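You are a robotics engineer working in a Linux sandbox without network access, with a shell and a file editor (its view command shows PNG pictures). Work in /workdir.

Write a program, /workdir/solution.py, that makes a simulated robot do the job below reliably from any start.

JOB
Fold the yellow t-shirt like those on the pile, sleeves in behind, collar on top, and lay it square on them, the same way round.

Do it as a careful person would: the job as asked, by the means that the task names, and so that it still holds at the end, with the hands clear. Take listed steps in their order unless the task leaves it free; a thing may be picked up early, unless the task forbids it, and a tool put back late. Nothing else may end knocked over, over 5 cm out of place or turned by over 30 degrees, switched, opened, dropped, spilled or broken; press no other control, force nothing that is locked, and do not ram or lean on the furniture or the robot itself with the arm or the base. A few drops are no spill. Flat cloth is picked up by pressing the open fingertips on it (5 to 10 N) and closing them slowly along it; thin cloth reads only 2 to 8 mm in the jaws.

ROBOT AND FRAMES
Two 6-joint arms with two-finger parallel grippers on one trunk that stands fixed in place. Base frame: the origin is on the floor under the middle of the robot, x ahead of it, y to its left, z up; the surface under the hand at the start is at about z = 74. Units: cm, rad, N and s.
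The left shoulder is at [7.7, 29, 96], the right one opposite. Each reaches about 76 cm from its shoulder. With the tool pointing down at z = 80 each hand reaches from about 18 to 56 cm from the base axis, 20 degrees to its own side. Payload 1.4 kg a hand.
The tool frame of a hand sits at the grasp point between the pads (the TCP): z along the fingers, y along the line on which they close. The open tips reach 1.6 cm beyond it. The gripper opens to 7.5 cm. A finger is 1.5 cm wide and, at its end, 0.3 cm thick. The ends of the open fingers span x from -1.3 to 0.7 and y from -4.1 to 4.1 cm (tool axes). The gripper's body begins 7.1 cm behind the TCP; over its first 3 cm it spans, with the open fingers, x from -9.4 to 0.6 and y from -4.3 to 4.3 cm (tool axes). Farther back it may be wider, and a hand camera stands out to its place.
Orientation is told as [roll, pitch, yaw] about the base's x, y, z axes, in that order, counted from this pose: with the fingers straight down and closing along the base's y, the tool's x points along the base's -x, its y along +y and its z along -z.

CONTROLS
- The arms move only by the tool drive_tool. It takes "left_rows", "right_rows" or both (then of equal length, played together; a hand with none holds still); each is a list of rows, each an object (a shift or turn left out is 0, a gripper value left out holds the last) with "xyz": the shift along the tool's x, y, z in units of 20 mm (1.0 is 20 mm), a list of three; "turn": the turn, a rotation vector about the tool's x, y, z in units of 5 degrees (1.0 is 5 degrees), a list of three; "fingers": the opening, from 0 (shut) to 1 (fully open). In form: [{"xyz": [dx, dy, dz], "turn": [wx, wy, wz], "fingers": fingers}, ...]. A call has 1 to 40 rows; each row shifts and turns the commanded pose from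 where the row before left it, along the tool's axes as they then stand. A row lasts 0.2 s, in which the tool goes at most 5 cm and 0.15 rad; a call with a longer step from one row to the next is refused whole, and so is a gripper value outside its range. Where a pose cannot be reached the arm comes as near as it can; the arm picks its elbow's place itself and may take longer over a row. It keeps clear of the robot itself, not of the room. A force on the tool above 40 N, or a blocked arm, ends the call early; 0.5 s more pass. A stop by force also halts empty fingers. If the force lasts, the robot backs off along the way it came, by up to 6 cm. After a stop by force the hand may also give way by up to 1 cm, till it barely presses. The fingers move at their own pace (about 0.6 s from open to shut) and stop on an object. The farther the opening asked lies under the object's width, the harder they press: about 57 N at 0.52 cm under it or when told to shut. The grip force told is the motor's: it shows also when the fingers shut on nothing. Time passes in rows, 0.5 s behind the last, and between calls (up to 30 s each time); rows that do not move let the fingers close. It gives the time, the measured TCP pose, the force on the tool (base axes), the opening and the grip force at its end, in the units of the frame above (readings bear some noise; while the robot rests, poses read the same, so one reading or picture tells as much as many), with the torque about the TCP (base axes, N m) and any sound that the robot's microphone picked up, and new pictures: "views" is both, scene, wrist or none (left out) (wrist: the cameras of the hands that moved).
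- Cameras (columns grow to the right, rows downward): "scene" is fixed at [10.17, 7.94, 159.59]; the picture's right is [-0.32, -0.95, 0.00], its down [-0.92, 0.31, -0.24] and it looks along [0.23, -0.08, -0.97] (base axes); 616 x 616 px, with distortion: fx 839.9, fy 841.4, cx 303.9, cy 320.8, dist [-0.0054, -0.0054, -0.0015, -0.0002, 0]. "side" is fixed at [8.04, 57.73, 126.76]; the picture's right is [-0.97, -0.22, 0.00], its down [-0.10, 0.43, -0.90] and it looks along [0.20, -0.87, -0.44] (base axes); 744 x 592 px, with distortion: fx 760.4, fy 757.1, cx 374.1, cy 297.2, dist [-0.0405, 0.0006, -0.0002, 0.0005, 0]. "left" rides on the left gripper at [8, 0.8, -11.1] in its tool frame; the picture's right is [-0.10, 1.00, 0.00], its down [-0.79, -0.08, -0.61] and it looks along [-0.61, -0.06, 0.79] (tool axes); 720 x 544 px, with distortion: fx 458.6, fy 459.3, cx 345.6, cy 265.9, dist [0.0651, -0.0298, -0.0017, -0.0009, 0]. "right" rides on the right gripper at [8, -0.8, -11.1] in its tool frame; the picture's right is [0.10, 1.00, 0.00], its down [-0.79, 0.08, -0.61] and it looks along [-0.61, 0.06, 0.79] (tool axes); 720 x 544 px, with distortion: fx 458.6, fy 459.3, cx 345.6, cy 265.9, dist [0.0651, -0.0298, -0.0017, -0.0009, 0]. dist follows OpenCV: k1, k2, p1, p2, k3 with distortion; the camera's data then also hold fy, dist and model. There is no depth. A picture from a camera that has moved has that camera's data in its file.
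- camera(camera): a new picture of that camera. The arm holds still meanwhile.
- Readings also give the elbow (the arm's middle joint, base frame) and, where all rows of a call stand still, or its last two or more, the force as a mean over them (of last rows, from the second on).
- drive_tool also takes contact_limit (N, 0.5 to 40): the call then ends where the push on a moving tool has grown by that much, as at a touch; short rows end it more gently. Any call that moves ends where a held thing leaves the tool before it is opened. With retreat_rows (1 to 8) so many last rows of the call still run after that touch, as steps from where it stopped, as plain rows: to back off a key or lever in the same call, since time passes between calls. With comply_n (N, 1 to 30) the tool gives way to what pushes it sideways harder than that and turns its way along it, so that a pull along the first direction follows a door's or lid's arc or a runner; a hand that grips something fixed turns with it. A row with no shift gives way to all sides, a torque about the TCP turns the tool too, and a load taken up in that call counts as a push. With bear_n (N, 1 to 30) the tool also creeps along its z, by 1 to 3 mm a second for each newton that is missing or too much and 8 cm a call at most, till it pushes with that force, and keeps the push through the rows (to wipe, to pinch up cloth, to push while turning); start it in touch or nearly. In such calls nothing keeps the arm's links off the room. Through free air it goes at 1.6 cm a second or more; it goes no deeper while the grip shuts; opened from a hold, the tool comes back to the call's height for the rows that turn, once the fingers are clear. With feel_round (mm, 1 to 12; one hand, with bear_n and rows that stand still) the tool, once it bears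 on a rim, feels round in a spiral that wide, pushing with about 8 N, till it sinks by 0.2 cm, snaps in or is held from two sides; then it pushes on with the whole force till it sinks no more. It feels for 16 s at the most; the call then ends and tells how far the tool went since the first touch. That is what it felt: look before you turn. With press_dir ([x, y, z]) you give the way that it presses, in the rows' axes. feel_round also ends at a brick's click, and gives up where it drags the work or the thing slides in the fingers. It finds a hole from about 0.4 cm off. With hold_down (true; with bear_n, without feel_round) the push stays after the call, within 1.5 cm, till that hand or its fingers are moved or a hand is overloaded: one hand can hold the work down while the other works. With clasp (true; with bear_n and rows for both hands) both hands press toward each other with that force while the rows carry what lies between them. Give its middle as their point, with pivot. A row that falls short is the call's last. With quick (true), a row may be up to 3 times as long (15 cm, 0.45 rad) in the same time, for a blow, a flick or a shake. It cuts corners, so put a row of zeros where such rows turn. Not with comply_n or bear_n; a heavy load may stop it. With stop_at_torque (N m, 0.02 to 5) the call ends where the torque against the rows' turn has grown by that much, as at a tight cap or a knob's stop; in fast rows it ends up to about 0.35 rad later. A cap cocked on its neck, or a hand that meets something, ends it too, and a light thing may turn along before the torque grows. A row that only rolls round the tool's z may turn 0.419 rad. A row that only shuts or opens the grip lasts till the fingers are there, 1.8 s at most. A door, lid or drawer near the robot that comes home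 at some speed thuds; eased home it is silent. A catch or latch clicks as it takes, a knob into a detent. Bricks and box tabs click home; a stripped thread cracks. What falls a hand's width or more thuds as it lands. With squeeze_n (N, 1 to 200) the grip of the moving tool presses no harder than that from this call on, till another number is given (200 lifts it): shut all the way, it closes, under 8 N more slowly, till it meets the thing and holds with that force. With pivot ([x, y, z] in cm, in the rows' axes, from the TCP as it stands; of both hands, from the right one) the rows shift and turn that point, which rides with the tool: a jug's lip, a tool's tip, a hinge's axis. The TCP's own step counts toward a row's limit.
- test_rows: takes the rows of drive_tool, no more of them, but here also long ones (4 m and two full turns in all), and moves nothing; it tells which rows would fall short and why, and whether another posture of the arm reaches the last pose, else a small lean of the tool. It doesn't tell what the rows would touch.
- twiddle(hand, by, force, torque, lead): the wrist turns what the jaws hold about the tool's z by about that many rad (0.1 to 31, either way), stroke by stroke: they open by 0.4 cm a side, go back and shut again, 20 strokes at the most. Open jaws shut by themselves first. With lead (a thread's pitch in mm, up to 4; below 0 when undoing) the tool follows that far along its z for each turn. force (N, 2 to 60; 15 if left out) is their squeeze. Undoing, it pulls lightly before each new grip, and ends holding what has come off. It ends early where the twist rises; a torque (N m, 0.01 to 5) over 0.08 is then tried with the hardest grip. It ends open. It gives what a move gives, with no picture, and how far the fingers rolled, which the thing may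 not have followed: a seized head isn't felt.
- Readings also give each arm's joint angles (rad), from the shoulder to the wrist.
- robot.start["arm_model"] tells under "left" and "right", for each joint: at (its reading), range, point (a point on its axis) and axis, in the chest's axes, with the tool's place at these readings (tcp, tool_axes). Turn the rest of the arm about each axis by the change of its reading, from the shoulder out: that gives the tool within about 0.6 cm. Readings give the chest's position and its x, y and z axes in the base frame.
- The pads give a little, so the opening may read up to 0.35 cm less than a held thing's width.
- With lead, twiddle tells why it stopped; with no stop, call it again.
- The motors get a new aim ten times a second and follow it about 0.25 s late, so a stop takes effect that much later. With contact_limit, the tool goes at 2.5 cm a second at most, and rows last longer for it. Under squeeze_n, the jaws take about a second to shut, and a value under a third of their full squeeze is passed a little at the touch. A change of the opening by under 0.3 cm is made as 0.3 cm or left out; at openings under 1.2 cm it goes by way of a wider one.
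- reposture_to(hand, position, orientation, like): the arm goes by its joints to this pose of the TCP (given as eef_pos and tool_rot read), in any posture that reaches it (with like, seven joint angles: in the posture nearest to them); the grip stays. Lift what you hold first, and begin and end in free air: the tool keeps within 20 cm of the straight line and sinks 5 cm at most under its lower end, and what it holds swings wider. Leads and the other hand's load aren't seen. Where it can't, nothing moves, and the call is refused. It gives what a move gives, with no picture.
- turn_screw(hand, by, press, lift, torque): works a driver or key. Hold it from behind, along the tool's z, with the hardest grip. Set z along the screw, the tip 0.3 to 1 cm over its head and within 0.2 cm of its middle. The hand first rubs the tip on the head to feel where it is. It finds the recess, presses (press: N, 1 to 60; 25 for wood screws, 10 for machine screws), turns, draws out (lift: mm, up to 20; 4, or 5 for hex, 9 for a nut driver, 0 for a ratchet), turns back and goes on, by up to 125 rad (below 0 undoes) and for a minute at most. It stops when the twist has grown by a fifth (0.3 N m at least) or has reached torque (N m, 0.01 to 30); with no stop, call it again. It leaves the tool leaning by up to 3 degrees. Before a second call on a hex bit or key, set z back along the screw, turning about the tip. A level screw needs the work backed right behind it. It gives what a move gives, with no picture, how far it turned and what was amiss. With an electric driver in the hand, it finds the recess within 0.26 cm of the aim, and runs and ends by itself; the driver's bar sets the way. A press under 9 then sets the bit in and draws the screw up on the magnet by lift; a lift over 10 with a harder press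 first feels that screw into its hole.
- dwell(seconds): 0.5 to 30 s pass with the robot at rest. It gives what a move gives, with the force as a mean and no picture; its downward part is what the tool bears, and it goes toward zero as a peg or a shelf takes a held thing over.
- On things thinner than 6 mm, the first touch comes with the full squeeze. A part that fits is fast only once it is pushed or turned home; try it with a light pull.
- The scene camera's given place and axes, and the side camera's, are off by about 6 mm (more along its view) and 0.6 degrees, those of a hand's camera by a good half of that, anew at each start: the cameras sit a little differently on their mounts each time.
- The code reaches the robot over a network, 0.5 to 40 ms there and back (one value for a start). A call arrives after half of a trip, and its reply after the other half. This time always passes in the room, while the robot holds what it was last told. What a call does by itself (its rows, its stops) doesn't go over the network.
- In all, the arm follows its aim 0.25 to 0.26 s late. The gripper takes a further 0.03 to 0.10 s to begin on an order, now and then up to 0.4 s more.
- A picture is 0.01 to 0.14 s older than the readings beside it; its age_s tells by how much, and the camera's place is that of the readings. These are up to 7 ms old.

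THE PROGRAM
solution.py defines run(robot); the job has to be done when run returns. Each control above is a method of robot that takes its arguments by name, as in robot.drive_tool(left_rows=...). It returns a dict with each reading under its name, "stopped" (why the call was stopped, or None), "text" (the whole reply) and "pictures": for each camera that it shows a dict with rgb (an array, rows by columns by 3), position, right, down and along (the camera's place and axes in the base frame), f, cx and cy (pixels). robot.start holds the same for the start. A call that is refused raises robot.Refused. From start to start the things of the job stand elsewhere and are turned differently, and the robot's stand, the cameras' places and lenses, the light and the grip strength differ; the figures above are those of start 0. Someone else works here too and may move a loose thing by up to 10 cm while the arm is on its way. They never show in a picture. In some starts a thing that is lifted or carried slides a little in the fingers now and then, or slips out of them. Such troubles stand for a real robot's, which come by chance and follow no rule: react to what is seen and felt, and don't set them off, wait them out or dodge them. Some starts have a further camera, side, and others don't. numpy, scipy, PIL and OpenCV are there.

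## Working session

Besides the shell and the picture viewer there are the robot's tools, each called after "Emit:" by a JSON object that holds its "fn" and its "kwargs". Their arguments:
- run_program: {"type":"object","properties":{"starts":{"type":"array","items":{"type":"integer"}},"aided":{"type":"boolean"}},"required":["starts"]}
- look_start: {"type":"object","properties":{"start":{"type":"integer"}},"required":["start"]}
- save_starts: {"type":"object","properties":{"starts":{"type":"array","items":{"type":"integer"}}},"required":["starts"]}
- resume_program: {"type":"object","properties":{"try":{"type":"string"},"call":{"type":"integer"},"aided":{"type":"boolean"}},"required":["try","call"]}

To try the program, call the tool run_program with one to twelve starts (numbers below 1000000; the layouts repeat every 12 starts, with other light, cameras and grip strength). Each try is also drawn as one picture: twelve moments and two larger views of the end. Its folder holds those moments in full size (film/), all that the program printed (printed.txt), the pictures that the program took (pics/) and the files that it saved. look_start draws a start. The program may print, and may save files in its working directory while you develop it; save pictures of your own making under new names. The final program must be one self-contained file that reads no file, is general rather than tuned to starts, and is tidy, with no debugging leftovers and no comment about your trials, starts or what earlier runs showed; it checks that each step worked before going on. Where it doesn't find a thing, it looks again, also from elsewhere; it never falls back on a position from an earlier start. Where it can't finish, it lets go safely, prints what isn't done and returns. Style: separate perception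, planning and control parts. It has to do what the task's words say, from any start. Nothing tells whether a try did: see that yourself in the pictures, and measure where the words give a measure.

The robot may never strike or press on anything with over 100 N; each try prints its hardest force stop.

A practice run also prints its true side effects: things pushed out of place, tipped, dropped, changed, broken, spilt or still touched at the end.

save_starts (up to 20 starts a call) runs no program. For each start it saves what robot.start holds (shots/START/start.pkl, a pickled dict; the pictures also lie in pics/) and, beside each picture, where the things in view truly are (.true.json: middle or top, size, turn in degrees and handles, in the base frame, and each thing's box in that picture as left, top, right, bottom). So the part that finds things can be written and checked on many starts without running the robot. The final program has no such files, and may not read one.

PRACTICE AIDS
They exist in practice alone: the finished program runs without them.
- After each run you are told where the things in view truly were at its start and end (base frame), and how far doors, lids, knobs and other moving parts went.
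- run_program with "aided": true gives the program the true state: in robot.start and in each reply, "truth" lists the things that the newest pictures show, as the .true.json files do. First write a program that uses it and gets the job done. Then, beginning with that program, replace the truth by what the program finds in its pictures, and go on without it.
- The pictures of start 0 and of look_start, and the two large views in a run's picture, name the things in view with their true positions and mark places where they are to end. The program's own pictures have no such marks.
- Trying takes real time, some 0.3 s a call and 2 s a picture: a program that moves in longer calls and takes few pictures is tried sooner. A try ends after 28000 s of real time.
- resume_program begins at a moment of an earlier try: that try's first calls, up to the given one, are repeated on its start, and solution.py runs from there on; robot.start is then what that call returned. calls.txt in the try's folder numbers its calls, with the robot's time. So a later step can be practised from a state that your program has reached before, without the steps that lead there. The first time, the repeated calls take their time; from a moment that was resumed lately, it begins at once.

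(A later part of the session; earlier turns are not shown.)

View /workdir/v/a.jpg

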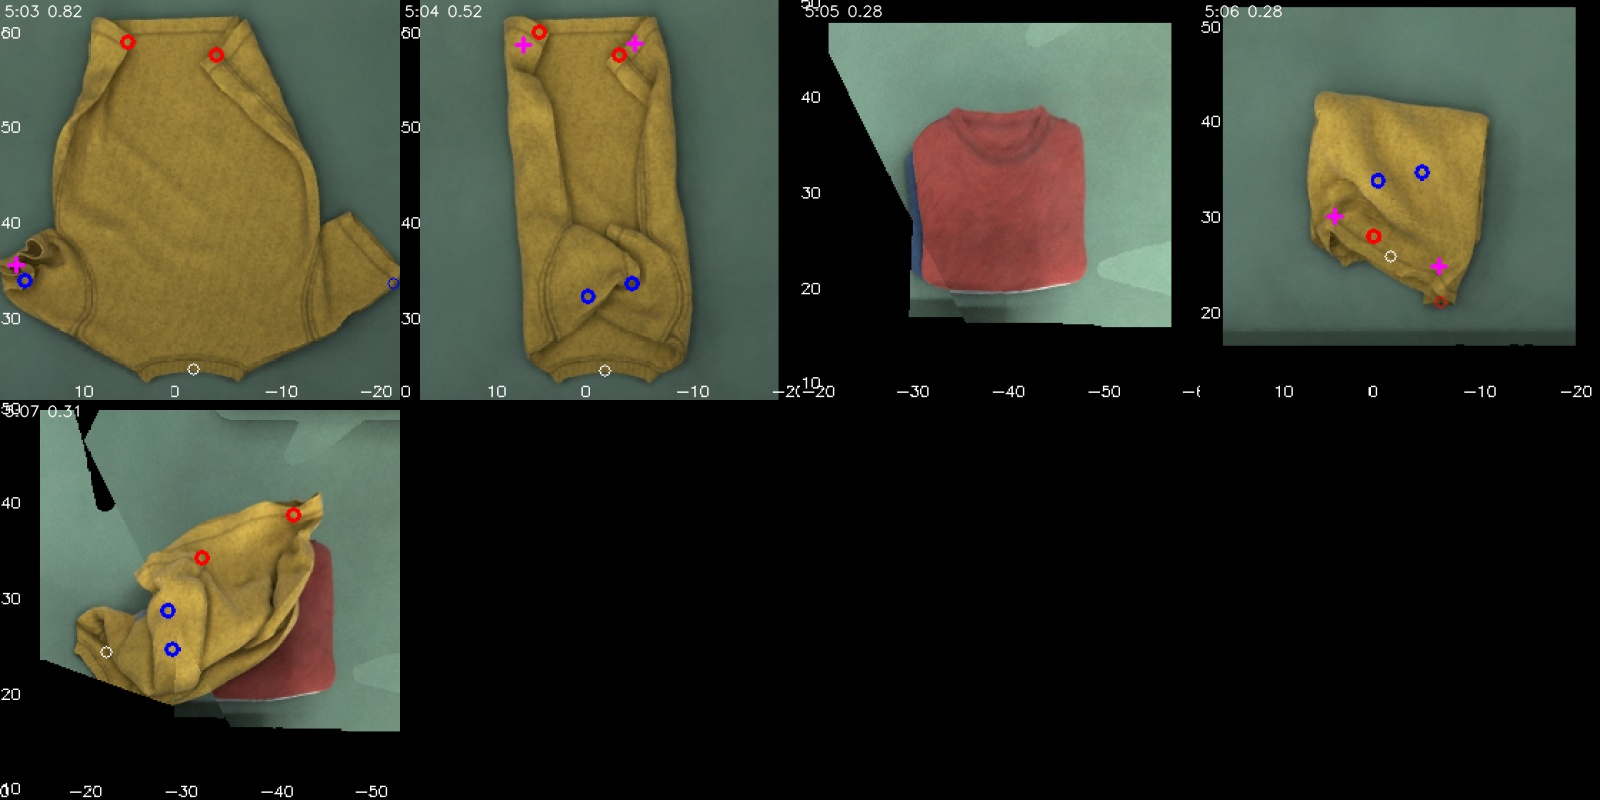

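```bash
cd /workdir; wc -l src/*; ls; ls tools dev exp; cat src/a_geometry.py src/b_cameras.py
```

```text
  264 src/a_geometry.py
  182 src/b_cameras.py
  133 src/c1_scene.py
  122 src/c2_shirt.py
   69 src/c3_pile.py
  226 src/d_motion.py
  310 src/e_tasks.py
  121 src/f_control.py
  243 src/g_skills.py
  202 src/h_job.py
 1872 total
dev
exp
pics
runs
shots
solution.py
src
src_old
start0
tools
v
dev:
__pycache__
ba.py
ba2.py
ba3.py
cal2.py
cal3.py
cal4.py
cal5.py
cal6.py
cam.py
chk.py
col.npz
ctl.py
dbg1.py
devtools.py
err0.pkl
err1.pkl
err2.pkl
err3.pkl
err4.pkl
err5.pkl
err6.pkl
err7.pkl
err8.pkl
err9.pkl
fake.py
fit_test.py
fitcol.py
fitcol2.py
fitcol3.py
kin.py
lib.py
maps.py
match.py
models
reach.py
shifts.py
site.py
site2.py
sites.py
t.py
t1.py
t2.py
t3.py
t4.py
views.py

exp:
calib.py
common.py
e1.py
e10.py
e11.py
e12.py
e13.py
e14.py
e15.py
e16.py
e2.py
e3.py
e4.py
e5.py
e6.py
e7.py
e8.py
e9.py
p1.py
p2.py
p3.py
p4.py

tools:
brief.py
build.py
last.sh
pick.py
pics.sh
sheet.py
show.sh
sub.py
tops.py
import math
from contextlib import suppress
from dataclasses import dataclass, replace

import cv2
import numpy as np
from scipy import ndimage, optimize
from scipy.spatial import cKDTree
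from scipy.spatial.distance import cdist
from scipy.spatial.transform import Rotation

cv2.setNumThreads(1)

# ======================================================================================
# Geometry (base frame, cm and rad)
# ======================================================================================

HANDS = ("left", "right")
OTHER = {"left": "right", "right": "left"}
SIDE = {"left": 1.0, "right": -1.0}
UP = np.array([0.0, 0.0, 1.0])
FINGERS_DOWN = np.diag([-1.0, 1.0, -1.0])
JAW = 7.5          # widest opening
TABLE_Z = 74.0
TRAVEL = 13.0      # at this height the fingertips pass over all that lies on the table
NEAREST = 23.5     # low hands have to stay this far ahead of the robot


class Trouble(Exception):
    """A step did not work; the caller looks again and tries anew."""


class Missed(Trouble):
    """A pinch took no hold; the shirt lies as it lay."""


def unit(v):
    v = np.asarray(v, float)
    return v / np.maximum(np.linalg.norm(v, axis=-1, keepdims=True), 1e-9)


def length(v):
    return np.linalg.norm(v, axis=-1)


def wrap(angle):
    return (angle + np.pi) % (2 * np.pi) - np.pi


def heading(v):
    v = np.asarray(v)
    return np.arctan2(v[..., 1], v[..., 0])


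def direction(angle):
    return np.stack([np.cos(angle), np.sin(angle)], -1)


def left_of(v):
    v = np.asarray(v)
    return np.stack([-v[..., 1], v[..., 0]], -1)


def above(xy, height):
    """Points at a height over the table."""
    xy = np.asarray(xy, float)[..., :2]
    return np.concatenate([xy, np.broadcast_to(TABLE_Z + np.asarray(height), xy.shape[:-1])[..., None]], -1)


def box_distance(beyond):
    """The distance from a box, of points that lie so far beyond its faces along each axis."""
    return length(np.maximum(beyond, 0)) + np.minimum(beyond.max(-1), 0)


def rotation(vector):
    vector = np.asarray(vector, float)
    return Rotation.from_rotvec(vector.reshape(-1, 3)).as_matrix().reshape(vector.shape + (3,))


def rotation_vector(matrix):
    return Rotation.from_matrix(matrix).as_rotvec()


def tool_axes(yaw, lean):
    """Fingers down, turned by yaw, then leaned so that they point toward the level vector lean."""
    yaw, lean = np.asarray(yaw, float), np.asarray(lean, float)
    tilt = np.stack([lean[..., 1], -lean[..., 0], np.zeros(lean.shape[:-1])], -1)
    return rotation(tilt) @ rotation(yaw[..., None] * UP) @ FINGERS_DOWN


def fingertip(axes):
    """From the TCP to the tip: the part of the fingers' ends that first touches the table, a corner where they lean."""
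    return 1.6 * axes[..., 2] - (0.3 + 0.8 * np.clip(2.5 * axes[..., 2:, 0], -1, 1)) * axes[..., 0]


def yaw_and_lean(axes):
    """The inverse of tool_axes."""
    fingers = axes[:, 2]
    lean = unit(fingers[:2]) * math.acos(np.clip(-fingers[2], -1, 1))
    upright = rotation([-lean[1], lean[0], 0.0]) @ axes
    return math.atan2(-upright[1, 0], -upright[0, 0]), lean


@dataclass
class Frame:
    """An origin and a heading on the table (or stacks of them): points lie so far ahead, so far to the left."""
    origin: np.ndarray
    turn: float

    @property
    def axis(self):
        return direction(self.turn)

    def to_table(self, points):
        points = np.asarray(points, float)
        return self.origin + points[..., :1] * self.axis + points[..., 1:2] * left_of(self.axis)

    def to_local(self, points):
        return (np.asarray(points)[..., :2] - self.origin) @ np.array([self.axis, left_of(self.axis)]).T

    def toward(self, other, part):
        return Frame(self.origin + part * (other.origin - self.origin), self.turn + part * wrap(other.turn - self.turn))


class ArmModel:
    """Closed-form kinematics of one arm, and its shape as a set of balls. All methods take stacks of poses."""

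    HINGES = 2, 1, 1, 1, 0, 2        # each joint turns about this axis of its link
    # link (1 upper arm, 2 forearm, 3 wrist, 6 tool), centre in that link's axes, radius
    BALLS = np.array([
        [1, 0.0, 0.0, 17.0, 4.0], [2, 0.0, 0.0, 0.0, 5.1], [2, -4.0, 0.2, 8.1, 4.2], [2, 0.2, 0.8, 15.6, 3.8],
        [3, 3.5, 0.0, -1.0, 3.5], [3, -10.5, 0.0, 8.4, 2.8], [3, -10.5, 0.2, 13.5, 2.0], [3, -11.0, -1.0, 2.5, 2.2],
        [3, -5.0, 0.0, 7.5, 2.0], [3, 0.2, 0.9, 7.5, 1.5],
        [6, -3.5, 0.0, -11.5, 3.5], [6, -1.5, 3.0, -8.6, 2.0], [6, -1.5, -3.0, -8.6, 2.0],
        [6, -8.5, 4.0, -7.8, 2.0], [6, -8.5, -3.5, -7.8, 2.0], [6, 8.2, 0.0, -13.0, 1.7], [6, 3.0, 0.0, -14.0, 1.5],
        [6, -3.0, 3.5, -3.8, 1.8], [6, -3.0, -3.5, -3.8, 1.8], [6, 0.0, 3.0, 0.0, 1.2], [6, 0.0, -3.0, 0.0, 1.2]])
    RADII = BALLS[:, 4]
    BODY = slice(1, 17)      # from the elbow on, without the fingers
    HAND = slice(4, None)
    FINGERS = slice(17, None)

    def __init__(self, start, hand):
        model = start["arm_model"][hand]
        chest = np.array(start["chest position"])
        point, axis, at = np.array(model["point"]) + chest, np.array(model["axis"]), model["at"]
        forearm = point[4] - point[3]
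        wrist = point[5] + axis[5] * ((point[6] - point[5]) @ axis[5])
        crank = at[1] + at[3] - math.atan2(length(forearm[:2]), forearm[2])
        limits = np.delete(np.array(model["range"]), 2, 0).T - [0, 0, crank, -crank, np.pi / 2, 0]
        self.range = np.sort(limits * [-SIDE[hand], 1, 1, 1, -SIDE[hand], -SIDE[hand]], 0)
        self.base = np.r_[point[0, :2], point[1, 2]]
        self.links = np.zeros((6, 3))        # from each joint to the next, and on to the TCP
        self.links[0, 0] = length(point[1, :2] - point[0, :2])
        self.links[1:4, 2] = length(point[3] - point[1]), length(forearm), length(wrist - point[4])
        self.links[5] = np.array(model["tool_axes"]) @ (np.array(model["tcp"]) + chest - wrist)
        self.errors = np.zeros(6)            # true joint angles less those read
        self.offset = np.zeros(3)            # true place less that which these angles give

    def bearing(self, point):
        return heading(np.asarray(point)[..., :2] - self.base[:2])

    def distance(self, point):
        return length(np.asarray(point)[..., :2] - self.base[:2])

    def solve(self, tip, axes):
        """Joint angles for fingertips at tip, and the reach to spare in cm."""
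        upper, fore, neck = self.links[1:4, 2]
        fingers = axes[..., 2]
        wrist = tip - fingertip(axes) - axes @ self.links[5]
        bearing = self.bearing(wrist)
        out = np.stack([np.cos(bearing), np.sin(bearing), 0 * bearing], -1)
        pitch = np.arctan2((fingers * out).sum(-1), fingers[..., 2]) % (2 * np.pi)
        radius = self.distance(wrist) - self.links[0, 0] - neck * np.sin(pitch)
        rise = wrist[..., 2] - self.base[2] - neck * np.cos(pitch)
        span = np.hypot(radius, rise)
        bend = np.arccos(np.clip((span ** 2 - upper ** 2 - fore ** 2) / (2 * upper * fore), -1, 1))
        shoulder = np.arctan2(radius, rise) - np.arctan2(fore * np.sin(bend), upper + fore * np.cos(bend))
        hinge = np.cos(pitch)[..., None] * out - np.sin(pitch)[..., None] * UP
        roll = np.arctan2((axes[..., 0] * np.cross(fingers, hinge)).sum(-1), (axes[..., 0] * hinge).sum(-1))
        swing = np.arcsin(np.clip((fingers * np.cross(out, UP)).sum(-1), -1, 1))
        return np.stack([bearing, shoulder, bend, pitch - shoulder - bend, swing, roll], -1), upper + fore - span

    def frames(self, joints):
        """Origin and axes of each link, and last of the tool."""
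        origin, axes, frames = self.base, np.broadcast_to(np.eye(3), joints.shape[:-1] + (3, 3)), []
        for hinge, link, angle in zip(self.HINGES, self.links, np.moveaxis(joints, -1, 0)):
            i, j, sin, cos = (hinge + 1) % 3, (hinge + 2) % 3, np.sin(angle)[..., None], np.cos(angle)[..., None]
            axes = axes.copy()
            axes[..., i], axes[..., j] = cos * axes[..., i] + sin * axes[..., j], cos * axes[..., j] - sin * axes[..., i]
            frames.append((origin, axes))
            origin = origin + axes @ link
        return frames + [(origin, axes)]

    def balls(self, joints):
        return np.concatenate([origin[..., None, :] + self.BALLS[self.BALLS[:, 0] == i, 1:4] @ np.swapaxes(axes, -1, -2)
                               for i, (origin, axes) in enumerate(self.frames(joints))], -2)

    def joint_room(self, joints):
        return np.minimum(joints - self.range[0], self.range[1] - joints).min(-1)

    def twists(self, tip, axes):
        """For each joint, the tool's turn and the tip's shift as that joint turns by one rad (one pose)."""
        frames = self.frames(self.solve(tip, axes)[0])
        return np.array([np.r_[link[:, hinge], np.cross(link[:, hinge], tip - origin)]
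                         for hinge, (origin, link) in zip(self.HINGES, frames)])


class Grid:
    """Square cells on the table; the first index runs along x, the second along y."""

    def __init__(self, low, high, step):
        self.low, self.step = np.asarray(low, float)[:2], step
        self.shape = tuple(np.round((np.asarray(high)[:2] - self.low) / step).astype(int))

    @classmethod
    def around(cls, centre, radius, step):
        return cls(np.asarray(centre)[:2] - radius, np.asarray(centre)[:2] + radius, step)

    def points(self):
        return self.place(np.moveaxis(np.indices(self.shape), 0, -1))

    def place(self, cells):
        return self.low + self.step * np.asarray(cells)

    def cells(self, points):
        return (np.asarray(points)[..., :2] - self.low) / self.step

    def read(self, layer, points):
        cells = np.clip(np.round(self.cells(points)).astype(int), 0, np.array(self.shape) - 1)
        return layer[cells[..., 0], cells[..., 1]]

    def sample(self, layer, points):
        """Like read, but between the cells too."""
        cells = self.cells(points)
        values = ndimage.map_coordinates(layer, cells.reshape(-1, 2).T, order=1, mode="nearest", output=float)
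        return values.reshape(cells.shape[:-1])

    def fill(self, polygon):
        corners = np.round(self.cells(polygon)[:, ::-1] * 16).astype(np.int32)
        return cv2.fillPoly(np.zeros(self.shape, np.uint8), [corners], 1, shift=4) > 0

    def hull(self, points):
        return self.fill(cv2.convexHull(points.astype(np.float32))[:, 0])

    def outline(self, mask):
        """The outer edge of the mask's largest part, counter-clockwise."""
        contours = cv2.findContours(mask.astype(np.uint8), cv2.RETR_EXTERNAL, cv2.CHAIN_APPROX_NONE)[0]
        return self.place(max(contours, key=cv2.contourArea)[:, 0, ::-1])

    def depth(self, mask):
        """Distance from the mask's edge: positive inside, negative outside."""
        inside, outside = (cv2.distanceTransform(part.astype(np.uint8), cv2.DIST_L2, 5) for part in (mask, ~mask))
        return (np.clip(inside - 0.5, 0, 1e4) - np.clip(outside - 0.5, 0, 1e4)) * self.step

    def grow(self, mask, by):
        return self.depth(mask) > -by

    def area(self, mask):
        return mask.sum() * self.step ** 2


def largest_part(mask):
    labels, count = ndimage.label(mask)
    return labels == 1 + np.bincount(labels.ravel())[1:].argmax() if count else mask


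# ======================================================================================
# Perception: cameras and their calibration
# ======================================================================================

NOTHING, UNKNOWN, TABLE, YELLOW, RED, BLUE = range(6)


def colour_classes(rgb):
    """Sorts pixels by two log ratios: one that a colour cast leaves alone, one taken against the table's."""
    red, green, blue = cv2.split(np.log(cv2.GaussianBlur(rgb.astype(np.float32), (0, 0), 1.0) + 4))
    greenish, warmth = green - red + 0.8 * (green - blue), red - blue
    table = (greenish > 0.2) & (warmth < 0.35)
    warmth -= np.median(warmth[table]) if table.mean() > 0.02 else -0.1
    classes = np.full(greenish.shape, UNKNOWN, np.uint8)
    classes[greenish > 0.17] = TABLE
    classes[(greenish > 0.12) & (warmth > 0.55)] = YELLOW
    classes[greenish < -0.3] = RED
    classes[(greenish < 0.17) & (warmth < -0.2)] = BLUE
    return classes


class View:
    """A picture and its camera; hand_pose is the pose as read of the hand that bears the camera."""

    def __init__(self, name, picture, hand_pose=None):
        self.name, self.hand_pose = name, hand_pose
        self.rgb = np.asarray(picture["rgb"])
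        self.focus = np.array([picture["f"], picture.get("fy", picture["f"])])
        self.centre = np.array([picture["cx"], picture["cy"]])
        self.distortion = np.array(picture.get("dist", np.zeros(5)), float)
        self.given = np.array(picture["position"], float), np.array([picture[key] for key in ("right", "down", "along")])
        self.position, self.axes = self.given
        self.classes = colour_classes(self.rgb)

    def correct(self, twist):
        self.position, self.axes = self.given[0] + twist[3:], self.given[1] @ rotation(twist[:3]).T

    def project(self, points):
        local = (points - self.position) @ self.axes.T
        x, y = np.moveaxis(local[..., :2] / np.maximum(local[..., 2:], 1e-3), -1, 0)
        k1, k2, p1, p2, k3 = self.distortion
        r2 = np.minimum(x * x + y * y, 1.5)
        gain = 1 + r2 * (k1 + r2 * (k2 + r2 * k3))
        bent = np.stack([x * gain + 2 * p1 * x * y + p2 * (r2 + 2 * x * x),
                         y * gain + 2 * p2 * x * y + p1 * (r2 + 2 * y * y)], -1)
        return np.where((r2 < 1.5)[..., None], bent * self.focus + self.centre, -1e3)

    def from_above(self, grid, height):
        """Colour classes and log brightness as they lie on a level plane at that height."""
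        pixels = self.project(above(grid.points(), height)).astype(np.float32)
        shrink = grid.step * self.focus[0] * abs(self.axes[2, 2]) / (self.position[2] - TABLE_Z - height)
        shade = cv2.GaussianBlur(self.rgb.mean(-1, dtype=np.float32), (0, 0), max(0.6, 0.5 * shrink))
        return (cv2.remap(self.classes, pixels, None, cv2.INTER_NEAREST, borderValue=NOTHING),
                cv2.remap(np.log(shade + 10), pixels, None, cv2.INTER_LINEAR, borderMode=cv2.BORDER_REPLICATE))


def fine_pattern(shade, cells):
    """Creases, seams and weave, without the light's slow changes."""
    return np.tanh(8 * (shade - cv2.GaussianBlur(shade, (0, 0), cells)))


class Calibration:
    """Finds the joints' offsets and the cameras' true places from features that several views share."""

    # An arm's errors: six joint offsets, a shift of the whole arm, and its camera's turn and shift.
    HAND_SPREAD = np.array([0.008, 0.006, 0.012, 0.05, 0.025, 0.045] + [0.25] * 3 + [0.006] * 3 + [0.22] * 3)
    FIXED_SPREAD = np.array([0.007] * 3 + [0.4] * 3)
    PLAY = np.array([0.001, 0.001, 0.001, 0.003, 0.003, 0.004])     # of each joint, anew in each view

    def __init__(self, arms):
        self.arms = arms
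        self.errors = {"left": np.zeros(15), "right": np.zeros(15), "scene": np.zeros(6)}
        # In the middle of its range an arm's fingertips are about right, whatever its joints' offsets.
        self.middle = {hand: arm.twists(np.array([40.0, 24 * SIDE[hand], 90.0]), FINGERS_DOWN) * [0, 0, 0, 1, 1, 1]
                       for hand, arm in arms.items()}

    def adopt(self, errors):
        self.errors = errors
        for hand, arm in self.arms.items():
            arm.errors = errors[hand][:6]
            arm.offset = errors[hand][6:9] - arm.errors @ self.middle[hand][:, 3:]

    def twists(self, hand, tip, axes):
        return np.vstack([self.arms[hand].twists(tip, axes) - self.middle[hand], np.eye(6)[3:]])

    def error_at(self, hand, tip, axes):
        twist = self.errors[hand][:9] @ self.twists(hand, tip, axes)
        return twist[3:], rotation(twist[:3])

    def true_pose(self, hand, tip, axes):
        """The pose that a hand has where it reads so."""
        shift, turn = self.error_at(hand, tip, axes)
        return tip + shift, turn @ axes

    def read_pose(self, hand, tip, axes):
        """What a hand reads where it has that pose."""
        read = tip, axes
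        for _ in range(3):
            shift, turn = self.error_at(hand, *read)
            read = tip - shift, turn.T @ axes
        return read

    def effects(self, view):
        """The camera's turn and shift for each error."""
        if view.hand_pose is None:
            return np.eye(6)
        tip, axes = view.hand_pose
        joints = self.twists(view.name, tip, axes)
        joints[:, 3:] += np.cross(joints[:, :3], view.given[0] - tip)
        return np.vstack([joints, np.kron(np.eye(2), axes.T)])

    def apply(self, view):
        view.correct(self.errors[view.name] @ self.effects(view))
        return view

    @staticmethod
    def features(view, centre):
        grid, height = Grid.around(centre, 16, 0.07), 2.0
        classes, shade = view.from_above(grid, height)
        picture = (127 + 127 * fine_pattern(shade, 12)).astype(np.uint8)
        usable = grid.grow(classes == YELLOW, 0.4) & ~grid.grow(grid.grow(classes <= UNKNOWN, -0.2), 0.5)
        found, looks = cv2.SIFT_create(700, contrastThreshold=0.02).detectAndCompute(picture, usable.astype(np.uint8))
        if len(found) < 20:
            return None
        rays = unit(above(grid.place([point.pt[::-1] for point in found]), height) - view.position)
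        return rays @ view.axes.T, looks, np.radians([point.angle for point in found])

    @staticmethod
    def shared(first, second):
        """Rays (in each camera's axes) to the features that two views have in common."""
        pairs = cv2.BFMatcher().knnMatch(first[1], second[1], k=2)
        pairs = np.array([(best.queryIdx, best.trainIdx) for best, other in pairs
                          if best.distance < 0.8 * other.distance], int).reshape(-1, 2)
        pairs = pairs[np.abs(wrap(first[2][pairs[:, 0]] - second[2][pairs[:, 1]])) < 0.5]
        if len(pairs) < 12:
            return None
        rays = first[0][pairs[:, 0]], second[0][pairs[:, 1]]
        fits = cv2.findEssentialMat(*(ray[:, :2] / ray[:, 2:] for ray in rays), np.eye(3), cv2.RANSAC, 0.999, 0.0025)[1]
        if fits is None or fits.sum() < 12:
            return None
        keep = np.flatnonzero(fits)
        keep = keep[::math.ceil(len(keep) / 40)]
        return rays[0][keep], rays[1][keep]

    def fit(self, views, centre):
        """Adjusts to views of the shirt lying about centre; returns the names of the views that took part."""
        features = [self.features(view, centre) for view in views]
        links = [(i, j, self.shared(features[i], features[j])) for i in range(len(views)) for j in range(i)
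                 if features[i] and features[j]]
        links = [link for link in links if link[2]]
        if not links:
            return []
        owners = [np.concatenate([np.full(len(link[2][0]), link[k]) for link in links]) for k in (0, 1)]
        rays = [np.concatenate([link[2][k] @ views[link[k]].given[1] for link in links]) for k in (0, 1)]
        first = {"left": 0, "right": 15, "scene": 30}
        spread = np.r_[self.HAND_SPREAD, self.HAND_SPREAD, self.FIXED_SPREAD, np.tile(self.PLAY, len(views))]
        effects = np.zeros((len(views), len(spread), 6))
        for i, view in enumerate(views):
            own = self.effects(view)
            effects[i, first[view.name]:first[view.name] + len(own)] = own
            if view.hand_pose is not None:
                effects[i, 36 + 6 * i:42 + 6 * i] = own[:6] + self.middle[view.name]
        places = np.array([view.given[0] for view in views])

        def misfit(scaled, width):
            twists = (scaled * spread) @ effects
            turns, moved = rotation(twists[:, :3]), places + twists[:, 3:]
            a, b = (np.einsum("nij,nj->ni", turns[owners[k]], rays[k]) for k in (0, 1))
            base = moved[owners[1]] - moved[owners[0]]
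            normals = np.cross(base, a), np.cross(base, b)
            miss = 500 * (normals[0] * b).sum(-1) / np.hypot(length(normals[0]), length(normals[1]))
            return np.r_[np.sign(miss) * width * np.sqrt(np.log1p((miss / width) ** 2)), scaled]

        scaled = np.zeros(len(spread))
        for width in (20.0, 3.0, 0.8):
            scaled = optimize.least_squares(misfit, scaled, args=(width,), max_nfev=8).x
        self.adopt({name: (scaled * spread)[first[name]:first[name] + len(self.errors[name])] for name in first})
        for view, twist in zip(views, (scaled * spread) @ effects):
            view.correct(twist)
        return [views[i].name for i in np.unique(owners)]
```

```bash
cd /workdir; cat src/c1_scene.py src/c2_shirt.py
```

```text
# ======================================================================================
# Perception: the table and what lies on it
# ======================================================================================

class Room:
    """Where the table is bare, and how high the arms have to keep over each place."""

    GRID = Grid((-10, -90), (110, 90), 1.0)
    THINGS, WALL = 9.0, 70.0

    def __init__(self):
        self.seen = np.zeros((2,) + self.GRID.shape, bool)      # as bare table, as shirt
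        self.pile = None
        self.margin = self.heights = None

    def add(self, view):
        classes = view.from_above(self.GRID, 0.0)[0]
        steep = unit(view.position - above(self.GRID.points(), 0.0))[..., 2] > 0.4
        self.seen |= [ndimage.binary_opening(classes == kind) & steep for kind in (TABLE, YELLOW)]

    def update(self):
        points = self.GRID.points()
        free = largest_part(self.seen.any(0))
        table = self.GRID.hull(points[free & self.seen[0]])
        free = ndimage.binary_closing(free, iterations=2) & table
        home = length(np.abs(points) - [6, 30]) < 32
        things = self.GRID.grow(table, -2.0) & ~free
        heights = np.where(self.GRID.hull(points[table | home]), self.THINGS * things, self.WALL)
        if self.pile is not None:
            heights[self.GRID.fill(self.pile.corners(2.5))] = self.pile.height + 1.0
            free &= ~self.GRID.fill(self.pile.corners(1.0))
        self.heights = TABLE_Z + ndimage.maximum_filter(heights, 5)
        self.margin = self.GRID.depth(free)

    def height(self, points):
        return self.GRID.read(self.heights, points)

    def clearance(self, points):
        """How far inside the bare table points lie."""
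        return self.GRID.read(self.margin, points)

    def off_pile(self, points):
        """The distance of points from the pile; negative within it."""
        if self.pile is None:
            return np.full(points.shape[:-1], np.inf)
        beside = np.abs(self.pile.to_local(points)) - self.pile.size / 2
        return box_distance(np.concatenate([beside, points[..., 2:] - TABLE_Z - self.pile.height - 1.0], -1))


class TopView:
    """A shirt as seen from straight above, pieced together from views."""

    def __init__(self, grid, height, colour=YELLOW):
        self.grid, self.height, self.colour = grid, height, colour
        self.classes = np.zeros(grid.shape, np.uint8)
        self.pattern = np.zeros(grid.shape, np.float32)
        self.colours = np.zeros(grid.shape + (3,), np.uint8)  # DEV

    def add(self, view):
        """Fills in what is not yet known."""
        classes, shade = view.from_above(self.grid, self.height)
        hidden = self.grid.grow(self.grid.grow(classes <= UNKNOWN, -0.45), 0.9)
        cloth = (classes == self.colour).astype(np.float32)
        cells = 0.8 / self.grid.step
        level = cv2.GaussianBlur(shade * cloth, (0, 0), cells) / (cv2.GaussianBlur(cloth, (0, 0), cells) + 1e-4)
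        new = ~self.known & ~hidden
        self.classes[new] = classes[new]
        self.pattern[new] = (np.tanh(8 * (shade - level)) * cloth)[new]
        self.colours[new] = cv2.remap(view.rgb, view.project(above(self.grid.points(), self.height)).astype(np.float32), None, cv2.INTER_LINEAR)[new]  # DEV
        return self

    @property
    def known(self):
        return self.classes != NOTHING

    def shirt_mask(self):
        """The shirt with its print."""
        cloth, blue = largest_part(ndimage.binary_opening(self.classes == self.colour, iterations=2)), self.classes == BLUE
        if cloth.any():
            printed = ndimage.binary_propagation(self.grid.grow(cloth, 0.3) & blue, mask=blue)
            cloth |= printed & self.grid.hull(self.grid.outline(cloth))
        return ndimage.binary_fill_holes(self.grid.grow(self.grid.grow(cloth, 0.3), -0.3) | cloth)

    def blind_spots(self):
        """Places where the shirt runs on out of sight, the widest gap first."""
        cloth = self.shirt_mask()
        labels, count = ndimage.label(self.grid.grow(cloth, 0.8) & ~cloth & ~self.known)
        parts = sorted((np.argwhere(labels == label + 1) for label in range(count)), key=len, reverse=True)
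        return [self.grid.place(part[length(part - part.mean(0)).argmin()])
                for part in parts if len(part) * self.grid.step ** 2 > 1.0]

    def finish(self):
        """Measures the shirt, once all views are in."""
        self.cloth = self.shirt_mask()
        if self.grid.area(self.cloth) < 60:
            raise Trouble("the shirt is not in sight")
        self.area, self.depth = self.grid.area(self.cloth), self.grid.depth(self.cloth)
        self.outline = self.grid.outline(self.cloth)
        self.edge = resample(self.outline, 130)
        self.points = self.grid.place(np.argwhere(self.cloth))
        self.centre = self.points.mean(0)
        printed = np.argwhere((self.depth > 0.4) & (self.classes == BLUE))
        self.print_at = self.grid.place(printed.mean(0)) if len(printed) * self.grid.step ** 2 > 3 else None
        return self

    def marks(self):
        """Layers by which views are matched: the cloth's edge and the pattern on it."""
        cloth, known = (self.classes == self.colour).astype(np.float32), self.known.astype(np.float32)
        cells = 0.8 / self.grid.step
        edge = cloth - cv2.GaussianBlur(cloth, (0, 0), cells) / (cv2.GaussianBlur(known, (0, 0), cells) + 1e-4)
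        return np.dstack([edge * known, 0.3 * self.pattern])

    def offset(self, view, centre, radius, reach):
        """The shift that lays the view on this one about centre, and how well they then agree (0 to 1)."""
        step = self.grid.step
        rim, half = int(reach / step), int(radius / step)
        first = np.round(self.grid.cells(centre)).astype(int) - half
        other = TopView(Grid(self.grid.place(first), self.grid.place(first + 2 * half), step), self.height, self.colour).add(view)
        pad = half + rim
        window = tuple(slice(low + pad - rim, low + pad + 2 * half + rim) for low in first)
        layers = np.pad(np.dstack([self.marks(), self.known]), ((pad, pad), (pad, pad), (0, 0)))[window]
        marks, known, other_marks = layers[..., :2], layers[..., 2], other.marks()

        def slide(wide, narrow):
            return cv2.matchTemplate(np.ascontiguousarray(wide, np.float32), narrow.astype(np.float32), cv2.TM_CCORR)

        energy = slide((marks ** 2).sum(-1), other.known) + slide(known, (other_marks ** 2).sum(-1))
        agreement = 2 * slide(marks, other_marks) / (energy + 0.3 / step ** 2)
        shifts = (np.moveaxis(np.indices(agreement.shape), 0, -1) - rim) * step
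        best = np.unravel_index((agreement - 0.1 * (length(shifts) / reach) ** 2).argmax(), agreement.shape)
        return shifts[best], float(agreement[best])


# ======================================================================================
# Perception: how the shirt lies
# ======================================================================================

def resample(polygon, count):
    closed = np.vstack([polygon, polygon[:1]])
    along = np.r_[0, np.cumsum(length(np.diff(closed, axis=0)))]
    steps = np.linspace(0, along[-1], count, endpoint=False)
    return np.stack([np.interp(steps, along, coordinate) for coordinate in closed.T], -1)


class Shirt:
    """The flat t-shirt, from its middle: so far toward the collar, so far to the side."""

    HEM, ARMPIT, CUFF, SHOULDER, COLLAR = np.array([(-19, 14.1), (2, 14.1), (7.5, 22.4), (14.4, 12.9), (18.7, 5.1)])
    HALF = np.array([HEM, ARMPIT, (0.6, 17.5), CUFF, SHOULDER, (17.6, 6.0), COLLAR, (17.7, 2.0)])
    OUTLINE = np.vstack([HALF, HALF[::-1] * [1, -1]])
    CHEST = np.array([8.0, 0.0])       # where the print is
    GRID = Grid.around((0, 0), 65, 0.25)
    DEPTH = GRID.depth(GRID.fill(OUTLINE))
    EDGE = resample(OUTLINE, 110)

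    @staticmethod
    def near_sleeve(points):
        return (points[:, 0] > -5) & (np.abs(points[:, 1]) > 10)


@dataclass
class Layout(Frame):
    """The shirt's pose on the table, and its folds in their order.

    A fold is a line in the shirt's frame: the heading of its normal, and its distance from the shirt's middle."""
    folds: np.ndarray
    misfit: float = 0.0

    @staticmethod
    def beyond(fold, points):
        return points @ direction(fold[0]) - fold[1]

    def place(self, points):
        """Where points of the shirt lie on the table."""
        for fold in self.folds:
            points = points - 2 * np.maximum(self.beyond(fold, points), 0)[..., None] * direction(fold[0])
        return self.to_table(points)

    def depth(self, points):
        """How far inside the folded shirt's outline points on the table lie."""
        def inside(local, folds):
            if not len(folds):
                return Shirt.GRID.sample(Shirt.DEPTH, local)
            beyond = self.beyond(folds[-1], local)
            mirrored = local - 2 * beyond[..., None] * direction(folds[-1][0])
            return np.minimum(np.maximum(inside(local, folds[:-1]), inside(mirrored, folds[:-1])), -beyond)
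        return inside(self.to_local(points), self.folds)

    def exposed(self, point):
        """Whether that point of the shirt is clear of the parts that a fold brings over or under it."""
        depths = [Shirt.GRID.sample(Shirt.DEPTH, point - 2 * self.beyond(fold, point) * direction(fold[0]))
                  for fold in self.folds if abs(self.beyond(fold, point)) > 4]
        return all(depth < -1 for depth in depths)

    def face(self, top):
        """1 where the part before the folds lies face up, -1 where it lies face down."""
        turned_over = sum(self.beyond(fold, Shirt.CHEST) > 0 for fold in self.folds)
        return (1 if top.print_at is not None else -1) * (-1) ** turned_over

    def fitted(self, top, sleeves=True):
        """The nearest layout that matches the outline in a top view; the sleeves may be left out of account."""
        def layout(values):
            return Layout(values[:2], values[2], values[3:].reshape(-1, 2))

        def misses(values):
            trial = layout(values)
            return np.r_[trial.depth(seen), np.minimum(top.grid.sample(top.depth, trial.place(own)), 0)]

        seen, own = top.edge, Shirt.EDGE
        if not sleeves:
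            seen, own = seen[~Shirt.near_sleeve(self.to_local(seen))], own[~Shirt.near_sleeve(own)]
        first = np.r_[self.origin, self.turn, np.ravel(self.folds)]
        scale = np.r_[1, 1, 0.05, np.tile([0.05, 1], len(self.folds))]
        result = optimize.least_squares(misses, first, x_scale=scale, loss="soft_l1", f_scale=0.7, max_nfev=25)
        found = layout(result.x)
        found.misfit = math.sqrt(2 * result.cost / len(seen))
        return found


class Recogniser:
    """Explains the shirt's outline as that of a shirt that lies flat or is folded over once."""

    PATCH = Grid((-33, -33), (33, 33), 1.0)
    TURNS = np.radians(np.arange(0, 360, 10))

    def __init__(self):
        self.folds = [np.zeros((0, 2))] + [np.array([[angle, offset]]) for offset in (1.5, 5, 8.5, 12, 15.5)
                                           for angle in np.radians(np.arange(0, 360, 15))]
        points, self.centres, shapes = self.PATCH.points().reshape(-1, 2), [], []
        for folds in self.folds:
            layout = Layout(np.zeros(2), 0.0, folds)
            self.centres.append(points[layout.depth(points) > 0].mean(0))
            shapes.append(layout.depth(points + self.centres[-1]) > 0)
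        self.shapes = np.array(shapes, np.float32)

    def layout(self, top):
        points = self.PATCH.points().reshape(-1, 2)
        frames = [np.array([direction(turn), left_of(direction(turn))]) for turn in self.TURNS]
        seen = np.array([top.grid.read(top.cloth, top.centre + points @ frame) for frame in frames], np.float32)
        common = seen @ self.shapes.T
        overlap = common / (seen.sum(1)[:, None] + self.shapes.sum(1) - common)
        picks = [np.unravel_index(index, overlap.shape) for index in (-overlap).argsort(None)[:14]]
        picks.append((overlap[:, 0].argmax(), 0))
        layouts = [Layout(top.centre - self.centres[j] @ frames[i], self.TURNS[i], self.folds[j]).fitted(top)
                   for i, j in picks]
        return min(layouts, key=lambda layout: layout.misfit + 0.1 * len(layout.folds) + self.stray_print(layout, top))

    @staticmethod
    def stray_print(layout, top):
        """A penalty where the print shows far from the chest."""
        if top.print_at is None:
            return 0.0
        return 0.1 * max(0.0, length(layout.place(Shirt.CHEST) - top.print_at) - 5)
```

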